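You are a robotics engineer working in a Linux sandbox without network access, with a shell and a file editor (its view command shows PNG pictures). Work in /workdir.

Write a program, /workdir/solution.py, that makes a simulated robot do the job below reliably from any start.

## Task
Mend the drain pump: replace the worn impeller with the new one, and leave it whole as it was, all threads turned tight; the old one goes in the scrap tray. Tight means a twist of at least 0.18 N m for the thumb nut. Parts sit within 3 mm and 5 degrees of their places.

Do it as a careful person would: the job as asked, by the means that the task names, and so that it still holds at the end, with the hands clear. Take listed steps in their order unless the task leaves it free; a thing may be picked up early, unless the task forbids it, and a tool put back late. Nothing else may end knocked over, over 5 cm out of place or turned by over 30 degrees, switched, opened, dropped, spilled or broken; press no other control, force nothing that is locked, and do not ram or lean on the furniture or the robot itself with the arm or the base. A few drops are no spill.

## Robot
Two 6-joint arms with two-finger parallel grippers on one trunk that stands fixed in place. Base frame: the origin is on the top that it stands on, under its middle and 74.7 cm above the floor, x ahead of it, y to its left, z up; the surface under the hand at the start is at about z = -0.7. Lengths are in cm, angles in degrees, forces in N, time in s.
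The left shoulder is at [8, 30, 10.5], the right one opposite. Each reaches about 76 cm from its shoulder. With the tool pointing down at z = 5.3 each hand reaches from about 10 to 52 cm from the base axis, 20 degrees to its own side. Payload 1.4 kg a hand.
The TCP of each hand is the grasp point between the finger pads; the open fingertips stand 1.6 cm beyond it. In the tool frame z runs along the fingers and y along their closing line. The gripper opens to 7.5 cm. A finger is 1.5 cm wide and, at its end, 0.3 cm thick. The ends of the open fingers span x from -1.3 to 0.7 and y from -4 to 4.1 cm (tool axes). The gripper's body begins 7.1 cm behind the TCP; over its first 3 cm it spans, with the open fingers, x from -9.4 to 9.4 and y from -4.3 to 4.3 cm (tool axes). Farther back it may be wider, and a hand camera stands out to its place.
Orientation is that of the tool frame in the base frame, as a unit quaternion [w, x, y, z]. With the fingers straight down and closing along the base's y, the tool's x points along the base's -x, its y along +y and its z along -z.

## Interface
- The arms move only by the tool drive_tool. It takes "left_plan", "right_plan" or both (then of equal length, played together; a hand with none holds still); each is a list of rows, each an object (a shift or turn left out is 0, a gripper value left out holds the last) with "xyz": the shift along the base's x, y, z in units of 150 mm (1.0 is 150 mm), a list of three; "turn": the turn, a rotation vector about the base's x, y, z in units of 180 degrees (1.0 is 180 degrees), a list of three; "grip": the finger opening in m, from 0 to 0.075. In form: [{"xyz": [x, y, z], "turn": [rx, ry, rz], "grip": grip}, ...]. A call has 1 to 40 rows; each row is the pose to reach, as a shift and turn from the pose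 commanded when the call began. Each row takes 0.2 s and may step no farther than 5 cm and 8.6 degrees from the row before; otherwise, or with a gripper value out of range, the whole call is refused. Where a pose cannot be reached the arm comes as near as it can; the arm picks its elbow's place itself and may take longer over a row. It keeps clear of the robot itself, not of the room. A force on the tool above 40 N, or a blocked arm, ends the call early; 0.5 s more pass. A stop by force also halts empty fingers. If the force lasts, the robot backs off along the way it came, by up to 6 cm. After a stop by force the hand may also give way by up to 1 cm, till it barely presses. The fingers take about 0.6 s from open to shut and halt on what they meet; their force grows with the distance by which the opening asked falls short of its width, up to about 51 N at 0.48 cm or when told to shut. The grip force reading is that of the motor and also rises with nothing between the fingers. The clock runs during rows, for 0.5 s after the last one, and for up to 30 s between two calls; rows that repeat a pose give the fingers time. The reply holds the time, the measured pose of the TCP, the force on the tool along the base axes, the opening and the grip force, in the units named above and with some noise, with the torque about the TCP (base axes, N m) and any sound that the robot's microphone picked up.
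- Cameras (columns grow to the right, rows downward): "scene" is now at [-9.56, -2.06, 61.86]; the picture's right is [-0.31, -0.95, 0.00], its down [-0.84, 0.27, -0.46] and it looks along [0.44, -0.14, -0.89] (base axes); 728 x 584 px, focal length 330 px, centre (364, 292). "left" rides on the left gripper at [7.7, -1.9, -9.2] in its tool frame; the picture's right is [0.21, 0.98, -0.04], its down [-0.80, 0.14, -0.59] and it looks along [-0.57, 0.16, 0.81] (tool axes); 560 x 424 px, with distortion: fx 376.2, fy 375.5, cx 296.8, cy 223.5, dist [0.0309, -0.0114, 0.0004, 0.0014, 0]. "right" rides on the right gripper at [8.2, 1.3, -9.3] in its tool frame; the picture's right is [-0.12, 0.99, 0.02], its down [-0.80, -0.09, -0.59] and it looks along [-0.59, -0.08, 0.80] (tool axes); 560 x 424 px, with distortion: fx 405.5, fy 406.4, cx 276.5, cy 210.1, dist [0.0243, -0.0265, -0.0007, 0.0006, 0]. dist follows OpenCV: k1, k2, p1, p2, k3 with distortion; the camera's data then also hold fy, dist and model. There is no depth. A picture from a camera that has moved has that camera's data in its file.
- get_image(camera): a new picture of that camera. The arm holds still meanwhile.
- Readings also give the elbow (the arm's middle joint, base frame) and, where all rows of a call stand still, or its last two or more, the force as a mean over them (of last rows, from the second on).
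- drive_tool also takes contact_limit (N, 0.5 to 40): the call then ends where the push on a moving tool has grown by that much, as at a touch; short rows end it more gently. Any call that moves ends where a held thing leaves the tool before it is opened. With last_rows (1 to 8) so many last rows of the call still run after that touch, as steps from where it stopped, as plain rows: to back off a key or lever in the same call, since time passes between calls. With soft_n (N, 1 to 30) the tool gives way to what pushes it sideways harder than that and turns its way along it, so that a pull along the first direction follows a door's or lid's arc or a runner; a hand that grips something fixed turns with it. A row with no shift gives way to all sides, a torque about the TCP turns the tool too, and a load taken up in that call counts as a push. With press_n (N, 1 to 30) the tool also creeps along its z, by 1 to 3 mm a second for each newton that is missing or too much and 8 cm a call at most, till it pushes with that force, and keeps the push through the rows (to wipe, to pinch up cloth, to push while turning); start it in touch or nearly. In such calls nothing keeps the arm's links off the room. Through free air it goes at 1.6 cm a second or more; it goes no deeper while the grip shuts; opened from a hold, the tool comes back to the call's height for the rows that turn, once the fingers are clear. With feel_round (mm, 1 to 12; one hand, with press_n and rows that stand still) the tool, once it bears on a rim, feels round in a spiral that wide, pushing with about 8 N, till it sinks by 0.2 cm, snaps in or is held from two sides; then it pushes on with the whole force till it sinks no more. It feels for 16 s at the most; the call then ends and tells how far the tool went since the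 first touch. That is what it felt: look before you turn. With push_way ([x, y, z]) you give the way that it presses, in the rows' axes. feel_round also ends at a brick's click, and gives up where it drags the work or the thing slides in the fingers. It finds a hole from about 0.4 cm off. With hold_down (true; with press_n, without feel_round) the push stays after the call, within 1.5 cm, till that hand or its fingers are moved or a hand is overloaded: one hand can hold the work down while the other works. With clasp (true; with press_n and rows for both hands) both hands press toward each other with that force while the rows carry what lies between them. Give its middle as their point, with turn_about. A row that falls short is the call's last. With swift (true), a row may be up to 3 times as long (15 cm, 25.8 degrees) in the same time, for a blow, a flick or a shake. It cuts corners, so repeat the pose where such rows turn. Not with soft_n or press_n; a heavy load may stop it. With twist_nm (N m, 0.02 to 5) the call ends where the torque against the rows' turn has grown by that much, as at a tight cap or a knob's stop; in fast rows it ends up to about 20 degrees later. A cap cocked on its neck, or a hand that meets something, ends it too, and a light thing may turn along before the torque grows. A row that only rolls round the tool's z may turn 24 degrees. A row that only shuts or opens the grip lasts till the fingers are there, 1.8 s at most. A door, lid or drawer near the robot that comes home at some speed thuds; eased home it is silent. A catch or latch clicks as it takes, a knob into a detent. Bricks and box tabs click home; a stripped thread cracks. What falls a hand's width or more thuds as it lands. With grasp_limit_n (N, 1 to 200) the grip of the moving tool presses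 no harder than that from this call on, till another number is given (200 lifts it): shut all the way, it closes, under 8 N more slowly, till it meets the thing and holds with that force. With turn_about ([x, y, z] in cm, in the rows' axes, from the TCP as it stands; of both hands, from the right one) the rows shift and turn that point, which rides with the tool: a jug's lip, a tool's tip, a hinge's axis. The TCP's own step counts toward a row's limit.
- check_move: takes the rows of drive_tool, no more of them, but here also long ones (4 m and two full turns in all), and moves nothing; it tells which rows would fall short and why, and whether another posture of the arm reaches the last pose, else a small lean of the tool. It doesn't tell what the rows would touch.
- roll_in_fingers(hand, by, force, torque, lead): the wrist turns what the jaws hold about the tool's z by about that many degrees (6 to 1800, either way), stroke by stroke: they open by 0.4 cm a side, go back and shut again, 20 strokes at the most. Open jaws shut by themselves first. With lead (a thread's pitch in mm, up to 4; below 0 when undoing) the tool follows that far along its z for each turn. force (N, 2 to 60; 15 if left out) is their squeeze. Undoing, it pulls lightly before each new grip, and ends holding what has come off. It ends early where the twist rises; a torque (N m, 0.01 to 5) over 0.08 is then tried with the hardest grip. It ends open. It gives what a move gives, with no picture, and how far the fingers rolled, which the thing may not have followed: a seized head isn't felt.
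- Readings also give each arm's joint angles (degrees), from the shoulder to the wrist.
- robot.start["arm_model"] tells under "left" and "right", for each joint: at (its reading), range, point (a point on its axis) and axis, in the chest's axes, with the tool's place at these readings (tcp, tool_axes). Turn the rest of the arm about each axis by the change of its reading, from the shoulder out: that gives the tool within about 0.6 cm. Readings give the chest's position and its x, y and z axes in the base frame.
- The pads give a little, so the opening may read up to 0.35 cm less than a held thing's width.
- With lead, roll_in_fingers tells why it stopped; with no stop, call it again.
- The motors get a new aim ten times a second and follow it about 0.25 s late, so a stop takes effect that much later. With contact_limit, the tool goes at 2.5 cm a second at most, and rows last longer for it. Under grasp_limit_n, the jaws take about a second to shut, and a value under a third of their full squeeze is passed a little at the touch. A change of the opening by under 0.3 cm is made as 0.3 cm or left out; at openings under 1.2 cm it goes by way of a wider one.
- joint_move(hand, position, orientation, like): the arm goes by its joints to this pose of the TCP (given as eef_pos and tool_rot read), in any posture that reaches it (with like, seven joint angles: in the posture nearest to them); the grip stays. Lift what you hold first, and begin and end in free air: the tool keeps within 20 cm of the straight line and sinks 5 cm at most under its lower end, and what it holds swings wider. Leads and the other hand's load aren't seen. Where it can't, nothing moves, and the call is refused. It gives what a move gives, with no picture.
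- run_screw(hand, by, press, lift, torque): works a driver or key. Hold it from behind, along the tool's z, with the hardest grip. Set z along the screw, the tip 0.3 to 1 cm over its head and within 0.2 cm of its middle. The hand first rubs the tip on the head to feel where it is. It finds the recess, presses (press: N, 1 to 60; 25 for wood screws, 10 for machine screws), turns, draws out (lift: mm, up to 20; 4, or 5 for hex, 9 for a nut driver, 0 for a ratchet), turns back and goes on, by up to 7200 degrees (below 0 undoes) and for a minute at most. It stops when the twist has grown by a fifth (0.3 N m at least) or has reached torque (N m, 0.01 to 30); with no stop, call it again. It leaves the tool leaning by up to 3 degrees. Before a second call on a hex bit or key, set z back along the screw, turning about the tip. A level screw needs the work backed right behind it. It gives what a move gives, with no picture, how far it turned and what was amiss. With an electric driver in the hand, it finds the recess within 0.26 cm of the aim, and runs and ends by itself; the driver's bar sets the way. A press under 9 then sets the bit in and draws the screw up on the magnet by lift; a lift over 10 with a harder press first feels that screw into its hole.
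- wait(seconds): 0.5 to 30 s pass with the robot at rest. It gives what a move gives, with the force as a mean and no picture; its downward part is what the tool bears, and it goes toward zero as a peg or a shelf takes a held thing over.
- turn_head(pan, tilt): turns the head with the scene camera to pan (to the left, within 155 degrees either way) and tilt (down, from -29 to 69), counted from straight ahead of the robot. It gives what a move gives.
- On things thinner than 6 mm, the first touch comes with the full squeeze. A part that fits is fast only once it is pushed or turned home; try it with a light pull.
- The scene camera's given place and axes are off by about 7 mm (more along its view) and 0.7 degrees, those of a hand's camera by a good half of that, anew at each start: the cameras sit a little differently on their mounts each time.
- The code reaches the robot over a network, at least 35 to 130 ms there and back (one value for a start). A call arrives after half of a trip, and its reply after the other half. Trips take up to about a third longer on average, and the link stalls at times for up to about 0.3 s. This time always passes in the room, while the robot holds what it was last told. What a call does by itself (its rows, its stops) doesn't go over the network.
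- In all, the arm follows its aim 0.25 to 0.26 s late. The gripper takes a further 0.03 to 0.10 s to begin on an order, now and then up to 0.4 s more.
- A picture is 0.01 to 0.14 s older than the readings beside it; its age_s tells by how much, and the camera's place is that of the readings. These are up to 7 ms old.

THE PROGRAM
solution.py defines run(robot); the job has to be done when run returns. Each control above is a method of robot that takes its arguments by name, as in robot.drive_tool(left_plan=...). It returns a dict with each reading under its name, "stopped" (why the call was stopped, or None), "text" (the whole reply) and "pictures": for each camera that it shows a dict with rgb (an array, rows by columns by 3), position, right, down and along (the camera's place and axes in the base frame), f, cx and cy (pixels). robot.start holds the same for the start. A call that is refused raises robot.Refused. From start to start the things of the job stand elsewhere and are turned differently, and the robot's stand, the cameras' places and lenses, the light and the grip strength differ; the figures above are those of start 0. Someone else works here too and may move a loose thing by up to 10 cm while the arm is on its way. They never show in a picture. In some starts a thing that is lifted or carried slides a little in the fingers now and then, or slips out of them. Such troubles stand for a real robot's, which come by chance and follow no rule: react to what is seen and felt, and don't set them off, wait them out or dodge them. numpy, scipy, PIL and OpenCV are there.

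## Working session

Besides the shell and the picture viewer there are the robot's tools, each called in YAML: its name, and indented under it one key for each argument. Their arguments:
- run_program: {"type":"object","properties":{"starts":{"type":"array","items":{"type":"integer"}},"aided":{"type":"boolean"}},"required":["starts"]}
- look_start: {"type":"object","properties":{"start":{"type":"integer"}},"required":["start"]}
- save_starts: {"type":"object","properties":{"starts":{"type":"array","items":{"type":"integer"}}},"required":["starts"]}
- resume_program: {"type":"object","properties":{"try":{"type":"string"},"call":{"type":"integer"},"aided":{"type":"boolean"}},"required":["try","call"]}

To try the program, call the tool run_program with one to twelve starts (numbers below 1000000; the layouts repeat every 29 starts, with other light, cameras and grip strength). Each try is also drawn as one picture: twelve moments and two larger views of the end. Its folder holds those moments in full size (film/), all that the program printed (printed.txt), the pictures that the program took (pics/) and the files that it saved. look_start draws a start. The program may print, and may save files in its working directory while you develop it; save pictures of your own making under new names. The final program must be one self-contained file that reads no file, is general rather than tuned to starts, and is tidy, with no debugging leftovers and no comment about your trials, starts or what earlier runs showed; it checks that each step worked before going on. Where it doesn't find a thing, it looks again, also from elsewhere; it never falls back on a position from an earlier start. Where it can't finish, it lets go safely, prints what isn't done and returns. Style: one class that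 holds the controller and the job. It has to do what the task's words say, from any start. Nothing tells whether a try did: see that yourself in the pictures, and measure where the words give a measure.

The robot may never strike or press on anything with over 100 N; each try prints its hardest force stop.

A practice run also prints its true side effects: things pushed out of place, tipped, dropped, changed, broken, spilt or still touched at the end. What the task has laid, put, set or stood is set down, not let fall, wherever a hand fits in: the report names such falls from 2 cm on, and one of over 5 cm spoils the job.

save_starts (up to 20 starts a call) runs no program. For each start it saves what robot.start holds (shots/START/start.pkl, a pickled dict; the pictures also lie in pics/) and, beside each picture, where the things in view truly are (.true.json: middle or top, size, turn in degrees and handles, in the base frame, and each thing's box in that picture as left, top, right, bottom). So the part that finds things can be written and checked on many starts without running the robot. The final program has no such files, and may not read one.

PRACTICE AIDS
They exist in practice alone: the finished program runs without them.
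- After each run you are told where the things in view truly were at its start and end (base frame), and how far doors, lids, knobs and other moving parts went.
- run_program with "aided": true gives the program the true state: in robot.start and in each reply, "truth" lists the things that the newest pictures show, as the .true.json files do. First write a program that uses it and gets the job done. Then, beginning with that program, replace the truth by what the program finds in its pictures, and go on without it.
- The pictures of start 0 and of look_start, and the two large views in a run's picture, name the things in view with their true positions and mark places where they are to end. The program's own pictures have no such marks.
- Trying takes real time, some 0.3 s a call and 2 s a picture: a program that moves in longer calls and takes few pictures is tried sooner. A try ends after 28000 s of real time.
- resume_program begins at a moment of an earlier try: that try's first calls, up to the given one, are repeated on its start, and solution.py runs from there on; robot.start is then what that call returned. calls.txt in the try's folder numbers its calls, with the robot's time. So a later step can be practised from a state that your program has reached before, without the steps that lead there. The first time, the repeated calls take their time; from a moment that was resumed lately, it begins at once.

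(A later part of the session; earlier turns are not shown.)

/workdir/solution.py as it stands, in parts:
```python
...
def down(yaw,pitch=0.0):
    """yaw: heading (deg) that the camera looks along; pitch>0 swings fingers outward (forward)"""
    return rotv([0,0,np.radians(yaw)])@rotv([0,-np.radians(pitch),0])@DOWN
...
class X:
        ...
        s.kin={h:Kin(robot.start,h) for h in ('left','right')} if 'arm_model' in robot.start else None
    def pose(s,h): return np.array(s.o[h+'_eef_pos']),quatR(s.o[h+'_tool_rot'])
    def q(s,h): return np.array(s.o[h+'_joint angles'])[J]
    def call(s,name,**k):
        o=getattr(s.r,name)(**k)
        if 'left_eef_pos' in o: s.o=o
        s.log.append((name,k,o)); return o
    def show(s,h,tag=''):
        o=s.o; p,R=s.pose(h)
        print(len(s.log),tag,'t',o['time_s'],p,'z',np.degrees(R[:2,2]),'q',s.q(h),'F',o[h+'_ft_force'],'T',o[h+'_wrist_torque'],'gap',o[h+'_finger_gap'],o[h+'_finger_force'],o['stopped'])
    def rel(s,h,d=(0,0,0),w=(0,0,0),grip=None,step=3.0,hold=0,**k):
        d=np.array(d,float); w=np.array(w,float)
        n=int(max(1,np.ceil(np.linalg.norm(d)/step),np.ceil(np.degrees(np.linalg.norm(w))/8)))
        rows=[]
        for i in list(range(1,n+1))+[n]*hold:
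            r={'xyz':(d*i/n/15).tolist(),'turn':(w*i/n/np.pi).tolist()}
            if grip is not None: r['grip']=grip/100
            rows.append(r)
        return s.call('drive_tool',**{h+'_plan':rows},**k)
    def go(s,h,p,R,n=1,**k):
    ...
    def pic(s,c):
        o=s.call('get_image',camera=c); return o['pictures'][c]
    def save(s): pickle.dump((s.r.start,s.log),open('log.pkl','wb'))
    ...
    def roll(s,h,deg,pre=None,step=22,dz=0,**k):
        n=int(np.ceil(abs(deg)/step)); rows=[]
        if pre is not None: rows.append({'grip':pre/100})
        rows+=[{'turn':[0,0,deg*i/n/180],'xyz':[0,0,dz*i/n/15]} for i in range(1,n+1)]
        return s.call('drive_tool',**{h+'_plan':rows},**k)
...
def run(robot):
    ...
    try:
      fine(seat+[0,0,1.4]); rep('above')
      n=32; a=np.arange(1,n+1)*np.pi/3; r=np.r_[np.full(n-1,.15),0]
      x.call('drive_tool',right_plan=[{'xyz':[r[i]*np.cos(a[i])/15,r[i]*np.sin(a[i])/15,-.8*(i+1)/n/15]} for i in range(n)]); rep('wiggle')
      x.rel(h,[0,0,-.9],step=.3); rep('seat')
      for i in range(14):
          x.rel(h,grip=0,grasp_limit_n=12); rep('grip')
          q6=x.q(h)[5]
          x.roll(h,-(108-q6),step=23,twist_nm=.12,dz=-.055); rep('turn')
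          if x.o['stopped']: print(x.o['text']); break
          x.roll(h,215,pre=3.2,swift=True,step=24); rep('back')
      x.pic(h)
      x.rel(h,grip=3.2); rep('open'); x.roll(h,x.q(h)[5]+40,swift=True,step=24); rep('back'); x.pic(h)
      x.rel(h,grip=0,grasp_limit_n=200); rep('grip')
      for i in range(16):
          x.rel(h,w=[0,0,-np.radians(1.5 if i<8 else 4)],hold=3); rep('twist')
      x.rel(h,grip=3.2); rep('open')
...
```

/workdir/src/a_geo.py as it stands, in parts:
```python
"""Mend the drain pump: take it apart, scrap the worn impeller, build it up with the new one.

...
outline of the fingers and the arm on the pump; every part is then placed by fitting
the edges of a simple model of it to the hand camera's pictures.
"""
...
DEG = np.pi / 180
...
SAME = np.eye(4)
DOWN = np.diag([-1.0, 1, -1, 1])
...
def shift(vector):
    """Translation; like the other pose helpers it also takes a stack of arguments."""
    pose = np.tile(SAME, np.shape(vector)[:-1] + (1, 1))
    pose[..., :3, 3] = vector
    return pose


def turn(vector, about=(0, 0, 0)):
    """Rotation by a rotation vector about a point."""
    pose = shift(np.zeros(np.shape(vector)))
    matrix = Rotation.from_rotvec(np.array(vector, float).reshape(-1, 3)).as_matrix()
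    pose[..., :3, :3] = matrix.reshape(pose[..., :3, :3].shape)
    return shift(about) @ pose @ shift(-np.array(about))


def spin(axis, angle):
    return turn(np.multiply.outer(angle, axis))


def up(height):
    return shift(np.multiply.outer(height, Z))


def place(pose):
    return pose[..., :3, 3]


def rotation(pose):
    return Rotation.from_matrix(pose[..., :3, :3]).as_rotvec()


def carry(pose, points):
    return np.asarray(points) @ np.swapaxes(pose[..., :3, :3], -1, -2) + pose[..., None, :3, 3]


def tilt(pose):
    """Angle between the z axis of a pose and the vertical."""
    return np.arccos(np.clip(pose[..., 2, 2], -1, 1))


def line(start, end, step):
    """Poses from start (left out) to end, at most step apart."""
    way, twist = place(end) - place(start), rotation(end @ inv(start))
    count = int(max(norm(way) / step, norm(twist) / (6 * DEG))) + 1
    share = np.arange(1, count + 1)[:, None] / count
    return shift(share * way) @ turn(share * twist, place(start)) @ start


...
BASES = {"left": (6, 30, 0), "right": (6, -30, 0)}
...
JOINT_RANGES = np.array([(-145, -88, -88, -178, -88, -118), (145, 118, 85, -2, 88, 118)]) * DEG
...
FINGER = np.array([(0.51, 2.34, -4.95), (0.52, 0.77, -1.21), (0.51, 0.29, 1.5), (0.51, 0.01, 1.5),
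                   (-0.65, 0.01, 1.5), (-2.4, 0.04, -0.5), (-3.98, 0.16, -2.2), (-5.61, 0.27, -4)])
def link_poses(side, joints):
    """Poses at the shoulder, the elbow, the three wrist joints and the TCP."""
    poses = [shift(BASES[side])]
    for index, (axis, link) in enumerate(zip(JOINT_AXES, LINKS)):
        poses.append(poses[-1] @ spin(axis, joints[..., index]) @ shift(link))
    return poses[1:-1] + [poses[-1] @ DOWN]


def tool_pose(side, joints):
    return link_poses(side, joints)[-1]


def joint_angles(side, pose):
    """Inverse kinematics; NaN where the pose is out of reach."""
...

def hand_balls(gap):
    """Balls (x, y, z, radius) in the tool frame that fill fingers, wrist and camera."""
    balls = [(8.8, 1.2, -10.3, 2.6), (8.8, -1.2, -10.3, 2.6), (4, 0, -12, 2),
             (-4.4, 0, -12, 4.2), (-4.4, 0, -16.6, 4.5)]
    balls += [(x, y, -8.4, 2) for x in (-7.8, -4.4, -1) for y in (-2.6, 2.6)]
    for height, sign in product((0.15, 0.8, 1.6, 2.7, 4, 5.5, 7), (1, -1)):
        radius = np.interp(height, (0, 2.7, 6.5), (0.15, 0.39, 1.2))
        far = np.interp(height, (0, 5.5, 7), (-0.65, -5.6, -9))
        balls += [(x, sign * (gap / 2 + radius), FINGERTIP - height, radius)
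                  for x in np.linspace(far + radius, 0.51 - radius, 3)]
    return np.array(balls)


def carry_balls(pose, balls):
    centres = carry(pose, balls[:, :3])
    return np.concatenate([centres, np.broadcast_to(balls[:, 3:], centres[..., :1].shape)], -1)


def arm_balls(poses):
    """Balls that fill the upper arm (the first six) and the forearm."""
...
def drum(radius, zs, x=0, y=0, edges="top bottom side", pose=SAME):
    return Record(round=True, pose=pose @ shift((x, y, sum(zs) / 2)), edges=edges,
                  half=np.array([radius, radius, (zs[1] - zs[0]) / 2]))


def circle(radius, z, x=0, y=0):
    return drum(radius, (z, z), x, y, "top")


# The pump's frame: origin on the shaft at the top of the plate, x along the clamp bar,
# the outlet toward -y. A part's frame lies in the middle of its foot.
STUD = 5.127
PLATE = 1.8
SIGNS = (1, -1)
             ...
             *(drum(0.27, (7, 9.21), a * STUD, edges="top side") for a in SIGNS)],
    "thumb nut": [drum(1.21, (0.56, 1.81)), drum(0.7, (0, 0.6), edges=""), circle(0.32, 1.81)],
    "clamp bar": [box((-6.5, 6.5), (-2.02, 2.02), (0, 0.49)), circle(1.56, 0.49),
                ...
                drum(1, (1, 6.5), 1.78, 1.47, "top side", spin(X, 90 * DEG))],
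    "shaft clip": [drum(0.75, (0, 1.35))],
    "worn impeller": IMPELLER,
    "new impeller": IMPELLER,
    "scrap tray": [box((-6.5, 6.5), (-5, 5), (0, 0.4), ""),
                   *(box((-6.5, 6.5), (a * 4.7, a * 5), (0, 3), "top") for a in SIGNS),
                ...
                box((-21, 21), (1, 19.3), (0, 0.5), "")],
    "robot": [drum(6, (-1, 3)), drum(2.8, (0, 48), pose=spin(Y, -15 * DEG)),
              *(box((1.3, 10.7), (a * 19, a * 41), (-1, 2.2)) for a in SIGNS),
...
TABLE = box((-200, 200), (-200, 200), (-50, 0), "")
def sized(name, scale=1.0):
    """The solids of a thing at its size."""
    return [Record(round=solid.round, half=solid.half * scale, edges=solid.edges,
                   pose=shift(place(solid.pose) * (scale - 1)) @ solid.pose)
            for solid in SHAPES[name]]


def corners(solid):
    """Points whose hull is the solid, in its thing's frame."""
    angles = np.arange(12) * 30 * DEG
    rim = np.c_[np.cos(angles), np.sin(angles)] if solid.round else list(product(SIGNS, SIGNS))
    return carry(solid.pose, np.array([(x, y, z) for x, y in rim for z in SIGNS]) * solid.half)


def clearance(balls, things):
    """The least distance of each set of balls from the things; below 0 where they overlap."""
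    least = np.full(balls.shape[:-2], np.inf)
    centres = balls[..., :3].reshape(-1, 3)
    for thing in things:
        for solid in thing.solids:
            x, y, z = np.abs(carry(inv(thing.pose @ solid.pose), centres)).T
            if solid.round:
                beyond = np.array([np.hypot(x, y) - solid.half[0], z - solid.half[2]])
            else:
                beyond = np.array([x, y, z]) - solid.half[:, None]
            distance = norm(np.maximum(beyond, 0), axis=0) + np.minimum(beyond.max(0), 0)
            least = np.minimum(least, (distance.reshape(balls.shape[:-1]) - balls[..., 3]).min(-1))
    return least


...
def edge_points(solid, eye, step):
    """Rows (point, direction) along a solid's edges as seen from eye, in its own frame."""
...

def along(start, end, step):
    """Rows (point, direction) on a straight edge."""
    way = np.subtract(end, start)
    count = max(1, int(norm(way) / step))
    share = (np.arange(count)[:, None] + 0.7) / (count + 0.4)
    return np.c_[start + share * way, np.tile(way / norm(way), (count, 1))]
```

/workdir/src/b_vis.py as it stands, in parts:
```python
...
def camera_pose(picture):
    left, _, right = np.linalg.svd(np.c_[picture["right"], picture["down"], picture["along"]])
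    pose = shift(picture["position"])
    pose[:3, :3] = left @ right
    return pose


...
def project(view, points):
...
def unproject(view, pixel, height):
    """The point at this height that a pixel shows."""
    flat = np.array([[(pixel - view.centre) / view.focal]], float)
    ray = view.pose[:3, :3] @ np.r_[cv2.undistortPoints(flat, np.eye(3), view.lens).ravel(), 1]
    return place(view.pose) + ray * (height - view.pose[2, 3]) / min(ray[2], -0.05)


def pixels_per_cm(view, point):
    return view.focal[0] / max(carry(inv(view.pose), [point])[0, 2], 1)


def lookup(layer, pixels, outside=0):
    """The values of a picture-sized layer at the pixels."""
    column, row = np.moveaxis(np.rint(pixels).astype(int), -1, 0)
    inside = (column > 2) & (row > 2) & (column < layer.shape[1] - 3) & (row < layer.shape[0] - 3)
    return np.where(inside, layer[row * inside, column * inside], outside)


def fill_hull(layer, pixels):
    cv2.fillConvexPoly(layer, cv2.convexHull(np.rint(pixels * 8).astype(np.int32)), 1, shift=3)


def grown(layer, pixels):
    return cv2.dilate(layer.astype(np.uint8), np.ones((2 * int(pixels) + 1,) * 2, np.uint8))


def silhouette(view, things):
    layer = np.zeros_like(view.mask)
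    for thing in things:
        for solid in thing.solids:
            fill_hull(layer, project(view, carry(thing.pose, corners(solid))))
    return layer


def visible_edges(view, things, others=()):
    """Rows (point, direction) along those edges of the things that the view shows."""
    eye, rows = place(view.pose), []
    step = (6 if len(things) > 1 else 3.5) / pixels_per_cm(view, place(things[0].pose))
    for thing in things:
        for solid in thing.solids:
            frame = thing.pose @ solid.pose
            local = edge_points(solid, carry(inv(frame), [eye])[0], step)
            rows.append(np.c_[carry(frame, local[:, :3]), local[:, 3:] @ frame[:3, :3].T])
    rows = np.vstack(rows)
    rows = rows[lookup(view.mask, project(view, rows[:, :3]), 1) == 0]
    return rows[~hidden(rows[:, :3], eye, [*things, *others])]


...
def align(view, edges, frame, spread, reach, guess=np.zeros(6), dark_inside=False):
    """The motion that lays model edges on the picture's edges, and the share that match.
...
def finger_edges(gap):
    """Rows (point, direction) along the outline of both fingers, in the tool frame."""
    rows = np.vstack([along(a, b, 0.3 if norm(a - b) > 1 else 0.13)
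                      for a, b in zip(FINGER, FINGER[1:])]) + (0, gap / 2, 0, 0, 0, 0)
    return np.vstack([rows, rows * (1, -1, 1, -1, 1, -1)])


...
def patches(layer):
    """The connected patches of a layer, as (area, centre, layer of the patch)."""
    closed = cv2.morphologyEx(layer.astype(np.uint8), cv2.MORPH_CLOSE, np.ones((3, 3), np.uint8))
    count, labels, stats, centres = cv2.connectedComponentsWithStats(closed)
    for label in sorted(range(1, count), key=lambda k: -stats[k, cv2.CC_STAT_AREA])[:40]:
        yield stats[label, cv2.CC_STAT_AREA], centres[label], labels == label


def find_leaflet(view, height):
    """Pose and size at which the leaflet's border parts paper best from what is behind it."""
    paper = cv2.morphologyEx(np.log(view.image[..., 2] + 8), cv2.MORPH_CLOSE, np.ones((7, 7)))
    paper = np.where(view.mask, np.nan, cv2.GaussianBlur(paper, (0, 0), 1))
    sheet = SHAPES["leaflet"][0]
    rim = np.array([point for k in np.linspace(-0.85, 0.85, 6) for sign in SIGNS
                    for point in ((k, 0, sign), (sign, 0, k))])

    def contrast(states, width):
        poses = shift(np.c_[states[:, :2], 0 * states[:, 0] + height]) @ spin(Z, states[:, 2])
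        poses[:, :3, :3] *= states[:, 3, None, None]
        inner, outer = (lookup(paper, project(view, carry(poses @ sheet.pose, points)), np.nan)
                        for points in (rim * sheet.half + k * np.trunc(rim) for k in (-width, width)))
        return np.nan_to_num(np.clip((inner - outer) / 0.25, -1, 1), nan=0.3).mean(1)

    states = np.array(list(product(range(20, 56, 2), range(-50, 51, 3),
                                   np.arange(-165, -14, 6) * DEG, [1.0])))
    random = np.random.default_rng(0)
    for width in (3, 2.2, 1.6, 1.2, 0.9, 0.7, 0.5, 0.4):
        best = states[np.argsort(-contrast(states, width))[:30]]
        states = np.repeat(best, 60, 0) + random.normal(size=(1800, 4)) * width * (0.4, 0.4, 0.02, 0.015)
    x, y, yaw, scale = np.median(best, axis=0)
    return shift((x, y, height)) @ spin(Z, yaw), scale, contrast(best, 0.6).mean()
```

View /workdir/tmp/s.png

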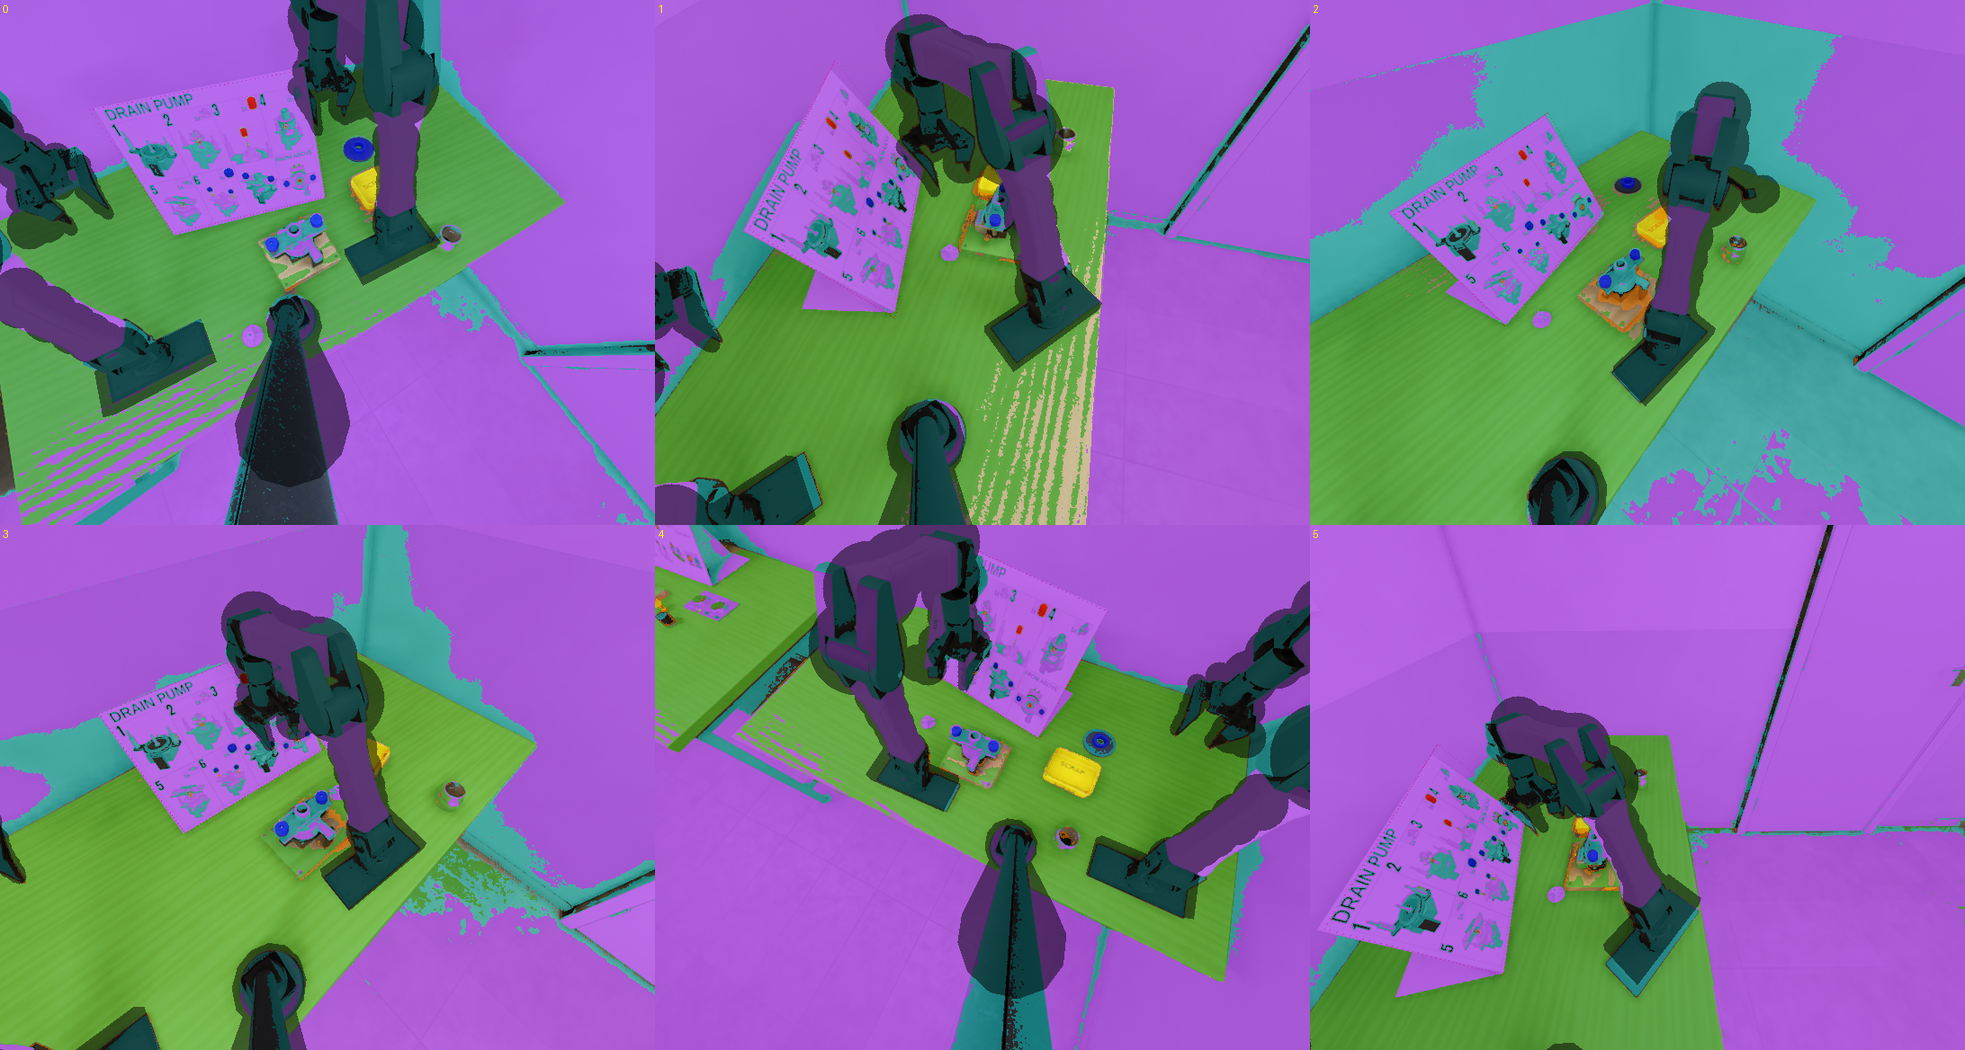

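```bash
cd /workdir && cat > src/c_job.py <<'E'
# ---------------------------------------------------------------- the job

# For each kind of part: its colour; its width between the fingers and the height of the
# fingertips over its foot; in how many steps of a full turn it fits; the height over its seat
# from which it is free; and the heights at which a hole of it meets a pin on the way down.
KINDS = {
    "thumb nut": dict(colour="blue", width=2.45, tips=0.6, fold=24, free=2.6, gates=[1.57]),
    "clamp bar": dict(colour="grey", width=4.14, tips=0.4, fold=1, free=3.6, gates=[2.92, 2.13]),
    "housing": dict(colour="grey", width=2.9, tips=4, fold=1, free=4.5, gates=[0.6]),
    "shaft clip": dict(colour="red", width=1.48, tips=0.3, fold=24, free=3, gates=[0.73]),
    "worn impeller": dict(colour="brown", width=1.52, tips=1.75, fold=4, free=4, gates=[]),
    "new impeller": dict(colour="white", width=1.52, tips=1.75, fold=4, free=4, gates=[3.11]),
}
PITCH = 0.1
THREAD = 0.6
TIGHT = 0.35
GOOD_MATCH = 0.5


class PumpRepair:
    """The controller and the job. A step that fails raises RuntimeError."""

    def __init__(self, robot):
        self.robot, self.reading = robot, robot.start
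        self.random = np.random.default_rng(0)
        self.arms = [Record(side=side, offsets=np.zeros(6), anchor=SAME, sightings=[], match=0)
                     for side in BASES]
        for self.arm in self.arms:
            self.arm.command = self.read_pose(self.arm)
            picture = robot.start["pictures"][self.arm.side]
            self.arm.mount = self.arm.stated_mount = inv(self.arm.command) @ camera_pose(picture)
            self.fit_fingers(make_view(picture, camera_pose(picture)))
        self.table = Record(name="table", solids=[TABLE], pose=up(-0.5), margin=0)
        self.frame = Record(name="robot", solids=sized("robot"), pose=SAME, margin=0.2)
        self.leaflet = Record(name="leaflet", pose=None, margin=1.2)
        self.tray = Record(name="scrap tray", solids=sized("scrap tray"), pose=None, margin=0.5,
                           colour="yellow", fold=2, where="table")
        self.pump = Record(name="pump", pose=None, margin=0)
        seats = [("thumb nut", (STUD, 0, 7.64)), ("thumb nut", (-STUD, 0, 7.64)),
                 ("clamp bar", (0, 0, 7.09)), ("housing", (0, 0, 3.93)), ("shaft clip", (0, 0, 6.5)),
                 ("worn impeller", (0, 0, 4.12)), ("new impeller", (0, 0, 4.12))]
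        self.parts = [Record(name=name, seat=np.array(seat), pose=None, where="pump", margin=0,
                             **KINDS[name]) for name, seat in seats]
        *self.nuts, self.bar, self.housing, self.clip, self.worn, self.new = self.parts
        self.new.where = "table"
        self.held = None
        self.wood, self.head_error = {}, SAME
        self.cells = np.stack(np.meshgrid(np.arange(-12, 56, 0.5), np.arange(-70, 70, 0.5),
                                          indexing="ij"), -1)
        self.bare = np.zeros(self.cells.shape[:2], bool)
        self.set_scale(1.0)

    # ------------------------------------------------------------ what is where

    def set_scale(self, scale):
        self.scale = scale
        for thing in (self.pump, *self.parts):
            thing.solids = sized(thing.name, scale)

    def set_pump(self, pose):
        self.pump.pose = pose
        for part in self.assembly()[1:]:
            part.pose = self.seat(part)

    def seat(self, part):
        return self.pump.pose @ shift(part.seat * self.scale)

    def assembly(self):
        return [self.pump] + [part for part in self.parts if part.where == "pump"]

    def things(self, *but):
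        """All that stands on the table at a known place."""
        return [thing for thing in (self.frame, self.leaflet, self.tray, self.pump, *self.parts)
                if thing.pose is not None and all(thing is not other for other in (self.held, *but))]

    def on_table(self, spots):
        return np.concatenate([spots, 0 * spots[..., :1] + self.table.pose[2, 3]], -1)

    # ------------------------------------------------------------ moving an arm

    def call(self, control, **arguments):
        reply = getattr(self.robot, control)(**arguments)
        if "left_eef_pos" in reply:
            self.reading = reply
        return reply

    def read(self, name):
        return self.reading[f"{self.arm.side}_{name}"]

    def read_pose(self, arm):
        pose = shift(self.reading[arm.side + "_eef_pos"])
        pose[:3, :3] = Rotation.from_quat(np.roll(self.reading[arm.side + "_tool_rot"], -1)).as_matrix()
        return pose

    def true(self, pose):
        """Where the tool truly is when it reads this pose."""
        arm = self.arm
        return arm.anchor @ tool_pose(arm.side, joint_angles(arm.side, pose) + arm.offsets)

    def tool(self):
        return self.true(self.read_pose(self.arm))

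    def aim(self):
        return self.true(self.arm.command)

    def joints(self, poses):
        """The joint readings at which the tool truly has these poses."""
        return joint_angles(self.arm.side, inv(self.arm.anchor) @ poses) - self.arm.offsets

    def in_reach(self, poses, spare=3 * DEG):
        joints = self.joints(poses)
        return ((joints > JOINT_RANGES[0] + spare) & (joints < JOINT_RANGES[1] - spare)).all(-1)

    def leaned(self, poses):
        """The poses, with the fingers swung outward just as far as it takes to reach them."""
        poses = np.array(poses)
        outward = (place(poses) - BASES[self.arm.side]) * (1, 1, 0)
        axis = np.cross(outward / norm(outward, axis=-1, keepdims=True), Z)
        for _ in range(12):
            swing = turn(axis * 3 * DEG * ~self.in_reach(poses)[..., None])
            poses = shift(place(poses)) @ swing @ shift(-place(poses)) @ poses
        return poses

    def room(self, poses, gap, things):
        """How clear arm, hand and load stay of the things at each pose; -inf out of reach."""
        room = np.full(poses.shape[:-2], -np.inf)
        fine = self.in_reach(poses, 2 * DEG)
        if fine.any():
            balls = hand_balls(gap)
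            if self.held:
                balls = np.vstack([balls, carry_balls(self.held.hold, part_balls(self.held))])
            hand = carry_balls(poses[fine], balls)
            limbs = arm_balls(link_poses(self.arm.side, self.joints(poses[fine])))
            camera, upper = hand[:, :4, None], limbs[:, None, :6]
            apart = norm((camera - upper)[..., :3], axis=-1) - camera[..., 3] - upper[..., 3]
            room[fine] = np.minimum(clearance(np.concatenate([hand, limbs[:, 6:]], 1), things),
                                    3 * apart.min((1, 2)) + 0.5)
        return room

    def drive(self, poses, gap=None, **options):
        """Take the tool through the poses, a row for each; tells why it stopped early, if so."""
        arm, stopped = self.arm, None
        joints = self.joints(np.array(poses))
        if np.isnan(joints).any():
            raise RuntimeError("a pose is out of the arm's reach")
        targets = tool_pose(arm.side, joints)
        for first in range(0, len(targets), 40):
            rows, last = [], np.zeros(3)
            for target in targets[first:first + 40]:
                twist = rotation(target @ inv(arm.command))
                if norm(twist - last) > np.pi:
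                    twist *= 1 - 2 * np.pi / norm(twist)
                last = twist
                rows.append({"xyz": ((place(target) - place(arm.command)) / 15).tolist(),
                             "turn": (twist / np.pi).tolist()})
            if gap is not None:
                rows[0]["grip"] = min(gap, 7.5) / 100
            stopped = self.call("drive_tool", **{arm.side + "_plan": rows}, **options)["stopped"]
            arm.command = self.read_pose(arm) if stopped else target
            if stopped:
                break
        if self.held and (self.read("finger_gap") < 0.6 or "left the tool" in (stopped or "")):
            part, self.held = self.held, None
            part.pose, part.where, part.last_seen = None, "table", place(self.tool())
            raise RuntimeError(f"the {part.name} slipped out of the fingers")
        if stopped and "twist_nm" not in options:
            raise RuntimeError(stopped)
        return stopped

    def glide(self, goal, step=1.0):
        self.drive(line(self.aim(), goal, step))

    def rise(self, height, step=0.7):
        self.drive(self.leaned(line(self.aim(), up(height) @ self.aim(), step)))

    def settle(self, goal, within=0.07, point=(0, 0, 0)):
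        """Correct for the joints' friction till this point of the tool is at its goal."""
        for _ in range(7):
            tool = self.tool()
            here, there = carry(tool, [point])[0], carry(goal, [point])[0]
            twist = rotation(goal @ inv(tool))
            twist *= abs(twist) > np.array([0.7, 0.7, 8 * within]) * DEG
            if norm((there - here) * (1, 1, 0.4)) < within and not twist.any():
                return
            aim = shift(there - here) @ turn(twist, here) @ self.aim()
            if norm(place(aim) - place(goal)) > 0.9:
                return
            self.glide(aim, 0.7)

    def travel(self, goal, gap=None, margin=1.5):
        """Go to a pose by the lowest way that keeps clear of everything known."""
        arm, start = self.arm, self.aim()
        width, things = max(gap or 0, self.read("finger_gap")), [self.table, *self.things()]
        ways = [(0, 0)] + list(product((0, 0.25, 0.5), (7, 11, 14, 17, 19, 21)))
        best = (-np.inf, None)
        for attempt, (pull, height) in enumerate(ways + [(0.2, 20)] * 40):
            stops = [start, goal]
            for index, end in enumerate((start, goal) if height else ()):
                inward = (BASES[arm.side] - place(end)) * (1, 1, 0)
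                inward *= pull * max(0, 2 - 32 / norm(inward))
                stops.insert(index + 1, self.leaned(shift(inward + max(0, height - end[2, 3]) * Z) @ end))
            stops = self.joints(np.array(stops))
            if attempt >= len(ways):
                stops[1:3] += self.random.normal(size=(2, 6)) * (20, 8, 5, 5, 3, 50) * DEG
            if np.isnan(stops).any():
                continue
            path = self.true(tool_pose(arm.side, joint_path(arm.side, stops)))
            room = self.room(path, width, things)
            gone = np.r_[0, np.cumsum(norm(np.diff(place(path), axis=0), axis=1))]
            wanted = np.minimum(room[0] + 0.2 * gone, room[-1] + 0.2 * (gone[-1] - gone))
            spare = np.nan_to_num((room - np.clip(wanted - 0.3, -1, margin))[2:].min(initial=0))
            if spare > best[0]:
                best = (spare, path)
            if spare >= 0:
                break
        self.note("travel", attempt, best[0], len(path))  #D
        if best[0] < -0.7 * margin:
            raise RuntimeError("there is no clear way for the arm")
        self.drive(best[1][::-2][::-1], gap)
        error = self.read_pose(arm) @ inv(arm.command)
        sag = place(self.read_pose(arm)) - place(arm.command)
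        arm.command = shift(0.3 * sag) @ turn(0.3 * rotation(error), place(arm.command)) @ arm.command

    def park(self, outward=90 * DEG, radius=21):
        """Swing the raised hand out of the way, to its own side."""
        base = BASES[self.arm.side]
        self.arm.anchor = SAME
        self.travel(self.leaned(shift(base) @ spin(Z, outward * np.sign(base[1]))
                                @ shift((radius, 0, 17)) @ DOWN))

    def touch_down(self, limit):
        """Lower the hand in small steps till something bears it."""
        for _ in range(int(limit / 0.35) + 1):
            before = self.tool()[2, 3]
            self.rise(-0.35)
            if before - self.tool()[2, 3] < 0.12:
                return
        raise RuntimeError("nothing bears the part where it should rest")

    # ------------------------------------------------------------ seeing

    def finger_mask(self, view, tool, gap):
        layer = np.zeros_like(view.mask)
        for sign, (low, high) in product(SIGNS, ((-1.3, 2), (-5, -0.4))):
            outer = FINGER[(FINGER[:, 2] > low) & (FINGER[:, 2] < high)]
            if high < 0:
                outer = np.vstack([outer, (0.6, 2.6, -7), (-9, 2.6, -6)])
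            points = (np.vstack([outer, outer * (1, 0, 1)]) + gap / 2 * Y) * (1, sign, 1)
            fill_hull(layer, project(view, carry(tool, points)))
        return grown(layer, 3)

    def look(self):
        """A picture from the working hand."""
        picture = self.call("get_image", camera=self.arm.side)["pictures"][self.arm.side]
        view = make_view(picture, self.tool() @ self.arm.mount)
        view.camera, view.mask = self.arm.side, self.finger_mask(view, self.tool(), self.read("finger_gap"))
        if self.held:
            self.held.pose = self.tool() @ self.held.hold
        return view

    def overview(self):
        """A picture from the head."""
        picture = self.call("get_image", camera="scene")["pictures"]["scene"]
        view = make_view(picture, self.head_error @ camera_pose(picture))
        view.camera, view.mask = "scene", silhouette(view, [self.frame])
        for arm in self.arms:
            links = link_poses(arm.side, joint_angles(arm.side, self.read_pose(arm)) + arm.offsets)
            hand = carry_balls(links[-1], hand_balls(self.reading[arm.side + "_finger_gap"]))
            for *centre, radius in np.vstack([arm_balls(links), hand]):
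                cv2.circle(view.mask, project(view, [centre])[0].astype(int).tolist(),
                           int((radius + 1) * pixels_per_cm(view, centre)), 1, -1)
        return view

    def fit_fingers(self, view):
        """Correct the camera's place on the hand by the outline of the fingers."""
        arm, edges = self.arm, finger_edges(self.read("finger_gap"))
        arm.view = Record(**{**vars(view), "pose": SAME})
        edges = carry_edges(inv(arm.stated_mount), edges)
        for reach in (25, 12):
            motion, match = align(arm.view, edges, SAME, [0.35] * 3 + [0.3 * DEG] * 3, reach,
                                  dark_inside=True)
            if match > arm.match:
                arm.match, arm.mount = match, arm.stated_mount @ inv(motion)
            self.note("fingers", arm.side, match, place(arm.stated_mount @ inv(motion)), rotation(motion) / DEG)  #D

    def fit(self, view, things, frame, spread, tries=1):
        """The motion that takes the things to where the view shows them, and its match."""
        others = [thing for thing in (*self.things(self.frame, self.leaflet), self.held)
                  if thing and all(thing is not own for own in things)]
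        edges = carry_edges(inv(frame), visible_edges(view, things, others))
        reach = np.clip(max(spread[:3]) * pixels_per_cm(view, place(frame)), 2, 10)
        best = (SAME, -1)
        for attempt in range(tries):
            guess = self.random.normal(size=6) * spread * (attempt > 1)
            found = align(view, edges, frame, spread, min(reach, 3) if attempt == 1 else reach, guess)
            best = max(best, found, key=lambda fit: fit[1])
            if best[1] > 0.66 and attempt:
                break
        moved = [Record(solids=thing.solids, pose=best[0] @ thing.pose) for thing in things]
        frame = best[0] @ frame
        edges = carry_edges(inv(frame), visible_edges(view, moved, others))
        motion, match = align(view, edges, frame, spread, 2)
        self.trace(view, things, motion @ best[0], others, match, len(edges))  #D
        return motion @ best[0], match

    def fit_pump(self, view, spread, tries):
        frame = self.pump.pose @ up(6)
        return self.fit(view, self.assembly(), frame, spread * np.repeat((1, 2.5 * DEG), 3), tries)

    def take_bearings(self, view):
        """Tie the arm's place to the pump as the view shows it."""
        motion, match = self.fit_pump(view, 0.15, 4)
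        if match > GOOD_MATCH:
            self.arm.anchor = inv(motion) @ self.arm.anchor
            view.pose = inv(motion) @ view.pose
        return match > GOOD_MATCH

    def check_hold(self, view):
        """Measure how the held part sits in the fingers."""
        part, tool = self.held, self.tool()
        part.pose = tool @ part.hold
        twist = 0.5 if part is self.bar else 3
        spread = np.array([0.3, 0.03, 0.3, 0.7 * DEG, 4 * DEG, twist * DEG])
        motion, match = self.fit(view, [part], tool, spread, 12)
        if match > GOOD_MATCH:
            part.pose = motion @ part.pose
            part.hold = inv(tool) @ part.pose
        self.note("hold", part.name, match, place(part.hold), part.hold[:3, 2] / DEG)  #D
        return match > GOOD_MATCH

    def colours(self, view):
        """The view's colour layers, by the colour that the top has in it."""
        spots = self.cells[self.bare] if self.bare.any() else self.cells[44:84, 60:220]
        pixels = project(view, self.on_table(spots)).reshape(-1, 2)
        pixels = pixels[lookup(view.mask | silhouette(view, self.things(self.frame)), pixels, 1) == 0]
        if len(pixels) > 150 or view.camera not in self.wood:
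            tones = view.image[pixels[:, 1].astype(int), pixels[:, 0].astype(int)]
            self.wood[view.camera] = np.log(np.median(tones if len(tones) else view.image[0], 0) + 8)
        return colours(view, self.wood[view.camera])

    def find_pump(self, view):
        """Find the pump in a head picture by its two blue nuts."""
        self.pump.pose = None
        layer = self.colours(view)["blue"] & (silhouette(view, [self.leaflet]) == 0)
        spots = [(area, unproject(view, centre, self.table.pose[2, 3] + PLATE + 9))
                 for area, centre, _ in patches(layer)]
        spots = [spot for area, spot in spots if 1.5 < area / pixels_per_cm(view, spot) ** 2 < 10]
        best = (0.4, None, 1.0)
        for pair, sign in product(combinations(spots, 2), SIGNS):
            way = sign * (pair[0] - pair[1])
            if 0.85 < norm(way) / (2 * STUD) < 1.15:
                self.set_scale(norm(way) / (2 * STUD))
                self.set_pump(shift(np.mean(pair, 0) - 9 * Z) @ spin(Z, np.arctan2(way[1], way[0])))
                motion, match = self.fit_pump(view, 0.5, 5)
                if match > best[0]:
                    best = (match, self.pump.pose, self.scale)
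        if best[1] is None:
            for thing in self.assembly():
                thing.pose = None
            return False
        self.set_scale(best[2])
        self.set_pump(best[1])
        return True

    def map_table(self, view):
        """Note where a head picture shows the bare top."""
        bare = self.colours(view)["wood"] & (view.mask == 0)
        bare = cv2.medianBlur(bare.astype(np.uint8), 5)
        self.bare |= lookup(bare, project(view, self.on_table(self.cells))) > 0

    def seek(self, view, thing):
        """Search a whole picture for a loose thing; sets its pose if it is there."""
        known = silhouette(view, self.things(thing, self.frame) + [self.held] * bool(self.held))
        open_view = (view.mask | known) == 0
        guesses = []
        for area, centre, patch in patches(self.colours(view)[thing.colour] & open_view):
            spot = unproject(view, centre, self.table.pose[2, 3] + 0.6)
            pose = shift(self.on_table(spot[:2]))
            whole = silhouette(view, [Record(solids=thing.solids, pose=pose)]).sum()
            if not 0.2 * whole < area < 2.5 * whole or norm(spot - place(self.pump.pose)) > 50:
                continue
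            for yaw in np.arange(0, 360 / thing.fold, 15) * DEG:
                guess = Record(solids=thing.solids, pose=pose @ spin(Z, yaw), name=thing.name)
                for _ in range(3):
                    shape = silhouette(view, [guess]) & open_view
                    moments = cv2.moments(shape)
                    if moments["m00"]:
                        middle = np.array([moments["m10"], moments["m01"]]) / moments["m00"]
                        guess.pose = shift(spot - unproject(view, middle, spot[2])) @ guess.pose
                guesses.append(((shape & patch).sum() / (shape | patch).sum(), guess))
        best = (0.95, None)
        for overlap, guess in sorted(guesses, key=lambda entry: -entry[0])[:6]:
            thing.pose = guess.pose
            motion, match = self.fit_lying(view, thing)
            self.note("  seek", thing.name, view.camera, overlap, match, place(motion @ guess.pose))  #D
            if overlap + match > best[0]:
                best = (overlap + match, motion @ guess.pose)
        thing.pose = best[1]
        return thing.pose is not None

    def fit_lying(self, view, thing):
        spread = np.array([0.5, 0.5, 0.15, 0.3 * DEG, 0.3 * DEG, 6 * DEG])
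        return self.fit(view, [thing], shift(place(thing.pose)), spread, 6)

    # ------------------------------------------------------------ getting ready

    def survey(self):
        """Draw the hands back, find the pump, and calibrate the nearer arm on it."""
        for self.arm in self.arms:
            start = self.aim()
            inward = (BASES[self.arm.side] - place(start)) * (1, 1, 0)
            stops = [self.leaned(shift(inward * share + (17 - start[2, 3]) * Z) @ start)
                     for share in (0.08, 1 - 20 / norm(inward))]
            self.drive([*line(start, stops[0], 3), *line(*stops, 3)])
            self.park()
        pan = float(np.clip(self.reading["head pan, tilt"][0], -30, 30))
        self.call("turn_head", pan=pan, tilt=57)
        views = [self.overview()]
        self.leaflet.pose, size = find_leaflet(views[0], self.table.pose[2, 3])
        self.leaflet.solids = sized("leaflet", size)
        self.arm = self.arms[int(pan < 0)]
        postures = [(110 * DEG, 28), (-50 * DEG, 14), (0, 14)]
        while not self.find_pump(views[-1]):
            if not postures:
                raise RuntimeError("the pump is not to be seen")
            self.park(*postures.pop(0))
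            views.append(self.overview())
        self.main = min(self.arms, key=lambda arm: norm(place(self.pump.pose) - BASES[arm.side]))
        rough = place(self.pump.pose)
        self.use(self.main)
        self.head_error = shift(place(self.pump.pose) - rough)
        self.leaflet.pose = self.head_error @ self.leaflet.pose
        for view in views:
            view.pose = self.head_error @ view.pose
            self.map_table(view)
            for thing in (self.tray, self.new):
                if thing.pose is None:
                    self.seek(view, thing)

    def use(self, arm):
        """Go on with this arm."""
        if arm is not self.arm:
            self.park()
            self.arm = arm
        if not arm.sightings:
            self.calibrate()

    def sight(self, poses, points, gap):
        """The share of the points that the hand camera would see from each pose."""
        view = Record(**{**vars(self.arm.view), "pose": self.arm.mount})
        pixels = project(view, carry(inv(poses), points))
        return (lookup(self.finger_mask(view, SAME, gap), pixels, 1) == 0).mean(-1)

    def landmarks(self):
        return np.vstack([carry(thing.pose, part_balls(thing)[:, :3]) for thing in self.assembly()])

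    def calibrate(self):
        """Look at the pump from several sides; solve for the joints' errors and the pump's place."""
        arm, visited = self.arm, []
        while len(arm.sightings) < 6:
            if len(visited) > 11:
                raise RuntimeError("the hand camera can't make out the pump")
            margin = 3 if len(arm.sightings) < 3 else 2
            poses = self.leaned([shift(place(self.pump.pose)) @ spin(Z, heading * DEG)
                                 @ shift((-back, 0, height)) @ spin(Y, -lean * DEG) @ DOWN
                                 for heading in range(0, 360, 15) for back, height, lean in
                                 ((0, 15.5, 0), (4, 15.5, 0), (8, 15, 10), (12, 13, 20), (12, 7, 10))])
            seen = self.sight(poses, self.landmarks(), 7.5)
            seen *= self.room(poses, 7.5, self.things()) > margin
            if not seen.any():
                raise RuntimeError("the hand can't get near the pump")
            poses, seen = poses[seen > 0.7 * seen.max()], seen[seen > 0.7 * seen.max()]
            joints = self.joints(poses) * (1, 1, 1, 1, 1, 0.4)
            if visited:
                worth = seen * norm(joints[:, None] - visited, axis=2).min(1)
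            else:
                worth = seen - 0.3 * abs(joints[:, 5]) - tilt(poses @ DOWN)
            visited.append(joints[worth.argmax()])
            self.travel(poses[worth.argmax()], 7.5, margin)
            view = self.look()
            self.fit_fingers(view)
            view.pose = self.tool() @ arm.mount
            motion, match = self.fit_pump(view, 1.2 / (1 + 0.6 * len(arm.sightings)), 50)
            if match > GOOD_MATCH:
                arm.sightings.append((joint_angles(arm.side, self.read_pose(arm)),
                                      inv(view.pose) @ motion @ self.pump.pose, self.scale))
                self.solve_arm()

    def solve_arm(self):
        arm, pump = self.arm, self.pump.pose
        joints, seen, scales = (np.array(column) for column in zip(*arm.sightings))
        before = np.r_[np.zeros(6), place(pump), np.arctan2(pump[1, 0], pump[0, 0]), self.scale]
        freedom = np.array([2, 2, 1, 5 * DEG, 0.05]) * (1 if arm is self.main else 0.01)
        spread = np.r_[np.array([0.7, 1, 1, 2, 2, 2.5]) * DEG, freedom]

        def misfit(state):
            resized = seen.copy()
            resized[:, :3, 3] *= state[10] / scales[:, None]
            error = (inv(shift(state[6:9] + 6 * Z) @ spin(Z, state[9]))
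                     @ tool_pose(arm.side, joints + state[:6]) @ arm.mount @ resized @ up(6))
            return np.r_[place(error).ravel() / 0.07, rotation(error).ravel() / (0.25 * DEG),
                         (state - before) / spread]

        state = least_squares(misfit, before, loss="soft_l1", f_scale=2, x_scale=spread).x
        arm.offsets = state[:6]
        self.note("solve", state[:6] / DEG, state[6:9], state[9] / DEG, round(state[10], 4), "rms", misfit(state)[:-11].reshape(2, -1).std(1))  #D
        if arm is self.main:
            self.set_scale(state[10])
            self.set_pump(shift(state[6:9]) @ spin(Z, state[9]))
            self.table.pose = up(state[8] - PLATE)

    def run(self):
        self.survey()


def run(robot):
    PumpRepair(robot).run()
E
python - <<'E'
p='/workdir/src/a_geo.py'; s=open(p).read()
s=s.replace("drum(2.8, (0, 48), pose=spin(Y, -15 * DEG))","drum(2.6, (0, 36), pose=spin(Y, -15 * DEG))")
s=s.replace('''def hand_balls(gap):''','''def joint_path(side, stops):
    """Joint angles through the stops, half a row's step apart, with a rest at each stop."""
    path = [stops[:1]]
    for start, end in zip(stops, stops[1:]):
        poses = tool_pose(side, np.linspace(start, end, 9))
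        longest = max(norm(np.diff(place(poses), axis=0), axis=1).max() / 1.9,
                      norm(rotation(poses[1:] @ inv(poses[:-1])), axis=1).max() / (3.9 * DEG))
        if longest > 1e-3:
            path += [np.linspace(start, end, int(8 * longest) + 2)[1:], [end]]
    return np.vstack(path)


def hand_balls(gap):''')
s=s.replace('''def tilt(pose):''','''def carry_edges(pose, edges):
    return np.c_[carry(pose, edges[:, :3]), edges[:, 3:] @ pose[:3, :3].T]


def tilt(pose):''')
s=s.replace('''            least = np.minimum(least, (distance.reshape(balls.shape[:-1]) - balls[..., 3]).min(-1))''','''            distance = distance.reshape(balls.shape[:-1]) - balls[..., 3] - thing.margin
            least = np.minimum(least, distance.min(-1))''')
s=s.replace('''def along(start, end, step):''','''def part_balls(part):
    """Small balls along the edges of a part, in its own frame."""
    points = np.vstack([carry(solid.pose, edge_points(solid, X, 1.2)[:, :3]) for solid in part.solids])
    return np.c_[points, np.full(len(points), 0.05)]


def along(start, end, step):''')
open(p,'w').write(s)
p='/workdir/src/b_vis.py'; s=open(p).read()
s=s.replace('''            local = edge_points(solid, carry(inv(frame), [eye])[0], step)
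            rows.append(np.c_[carry(frame, local[:, :3]), local[:, 3:] @ frame[:3, :3].T])''','''            rows.append(carry_edges(frame, edge_points(solid, carry(inv(frame), [eye])[0], step)))''')
s=s.replace("spin(Z, yaw), scale, contrast(best, 0.6).mean()","spin(Z, yaw), scale")
open(p,'w').write(s)
E
cat > dev/hooks.py <<'E'


# ---- dev hooks
import pickle as _pk, time as _time, os as _os, traceback as _tb
np.set_printoptions(precision=2,suppress=True,linewidth=250)
_LOG=open('out.txt','w',buffering=1); _N=[0]; _REC=[]; _TR=[]; _TRUTH=[[]]
def _f(a): return f'{a:.2f}' if isinstance(a,(float,np.floating)) else str(a)
def _note(self,*a): print(f"[{_N[0]} t{self.reading['time_s']}]",*map(_f,a),file=_LOG)
def _cmp(name,pose,solids):
    pts=np.vstack([corners(s) for s in solids]); c=carry(pose,[(pts.min(0)+pts.max(0))/2])[0]
    T=[t for t in _TRUTH[0] if name in t['name'] and 'centre' in t]
    if not T: return f'at {c}'
    t=min(T,key=lambda t:norm(c-t['centre']))
    return f"at {c} err {c-t['centre']} yaw {np.arctan2(pose[1,0],pose[0,0])/DEG:.1f}/{t['yaw']} tilt {tilt(pose)/DEG:.1f}/{t['tilt']}"
def _trace(self,view,things,motion,others,match,n):
    t=things[0]; p=motion@t.pose
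    _TR.append(dict(call=view.call,cam=view.camera,pose=view.pose,match=match,scale=self.scale,things=[(x.name,motion@x.pose) for x in things],others=[(x.name,x.pose) for x in others],tool=self.tool(),gap=self.read('finger_gap')))
    if t.name=='pump': _note(self,'   fit pump',view.camera,match,n,'d',carry(p,[6*Z])[0]-carry(t.pose,[6*Z])[0],rotation(motion)/DEG)
    else: _note(self,'   fit',t.name,view.camera,match,n,'d',place(p)-place(t.pose),rotation(motion)/DEG,_cmp(t.name,p,t.solids))
_call=PumpRepair.call
def _c(self,control,**k):
    _N[0]+=1; r=_call(self,control,**k)
    if r.get('truth'): _TRUTH[0]=r['truth']
    _REC.append((control,k,{a:({c:{x:y for x,y in p.items() if x!='rgb'} for c,p in b.items()} if a=='pictures' else b) for a,b in r.items()}))
    ex=[l for l in r['text'].split('\n') if not l.startswith(('left_','right_','chest','head ','time_s','right joints','left joints'))] if control!='get_image' else []
    if ex: _note(self,'  !!',control,ex)
    return r
_mv=make_view
def make_view(p,pose): v=_mv(p,pose); v.call=_N[0]; return v
PumpRepair.note=_note; PumpRepair.trace=_trace; PumpRepair.call=_c
def run(robot):
    _TRUTH[0]=robot.start.get('truth',[]); job=PumpRepair(robot)
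    try: job.run()
    except Exception: _tb.print_exc(file=_LOG); print('CRASH',_tb.format_exc()[-300:])
    finally:
        for t in (job.bar,job.tray,job.new,job.leaflet): _note(job,'end',t.name,None if t.pose is None else _cmp(t.name,t.pose,t.solids))
        _note(job,'cpu',_time.process_time())
        for a in job.arms: a.view=None
        _pk.dump(dict(rec=_REC,tr=_TR,arms=job.arms,pump=job.pump.pose,scale=job.scale,bare=job.bare,truth=robot.start.get('truth')),open('log.pkl','wb'))
E
cat > build.sh <<'E'
#!/bin/bash
cd /workdir
if [ "$1" = final ]; then cat src/*.py | grep -v '#D$' > solution.py; else cat src/*.py dev/hooks.py $1 > solution.py; fi
python -m py_compile solution.py && wc -l solution.py
E
chmod +x build.sh; bash build.sh
```

```text
1037 solution.py
```

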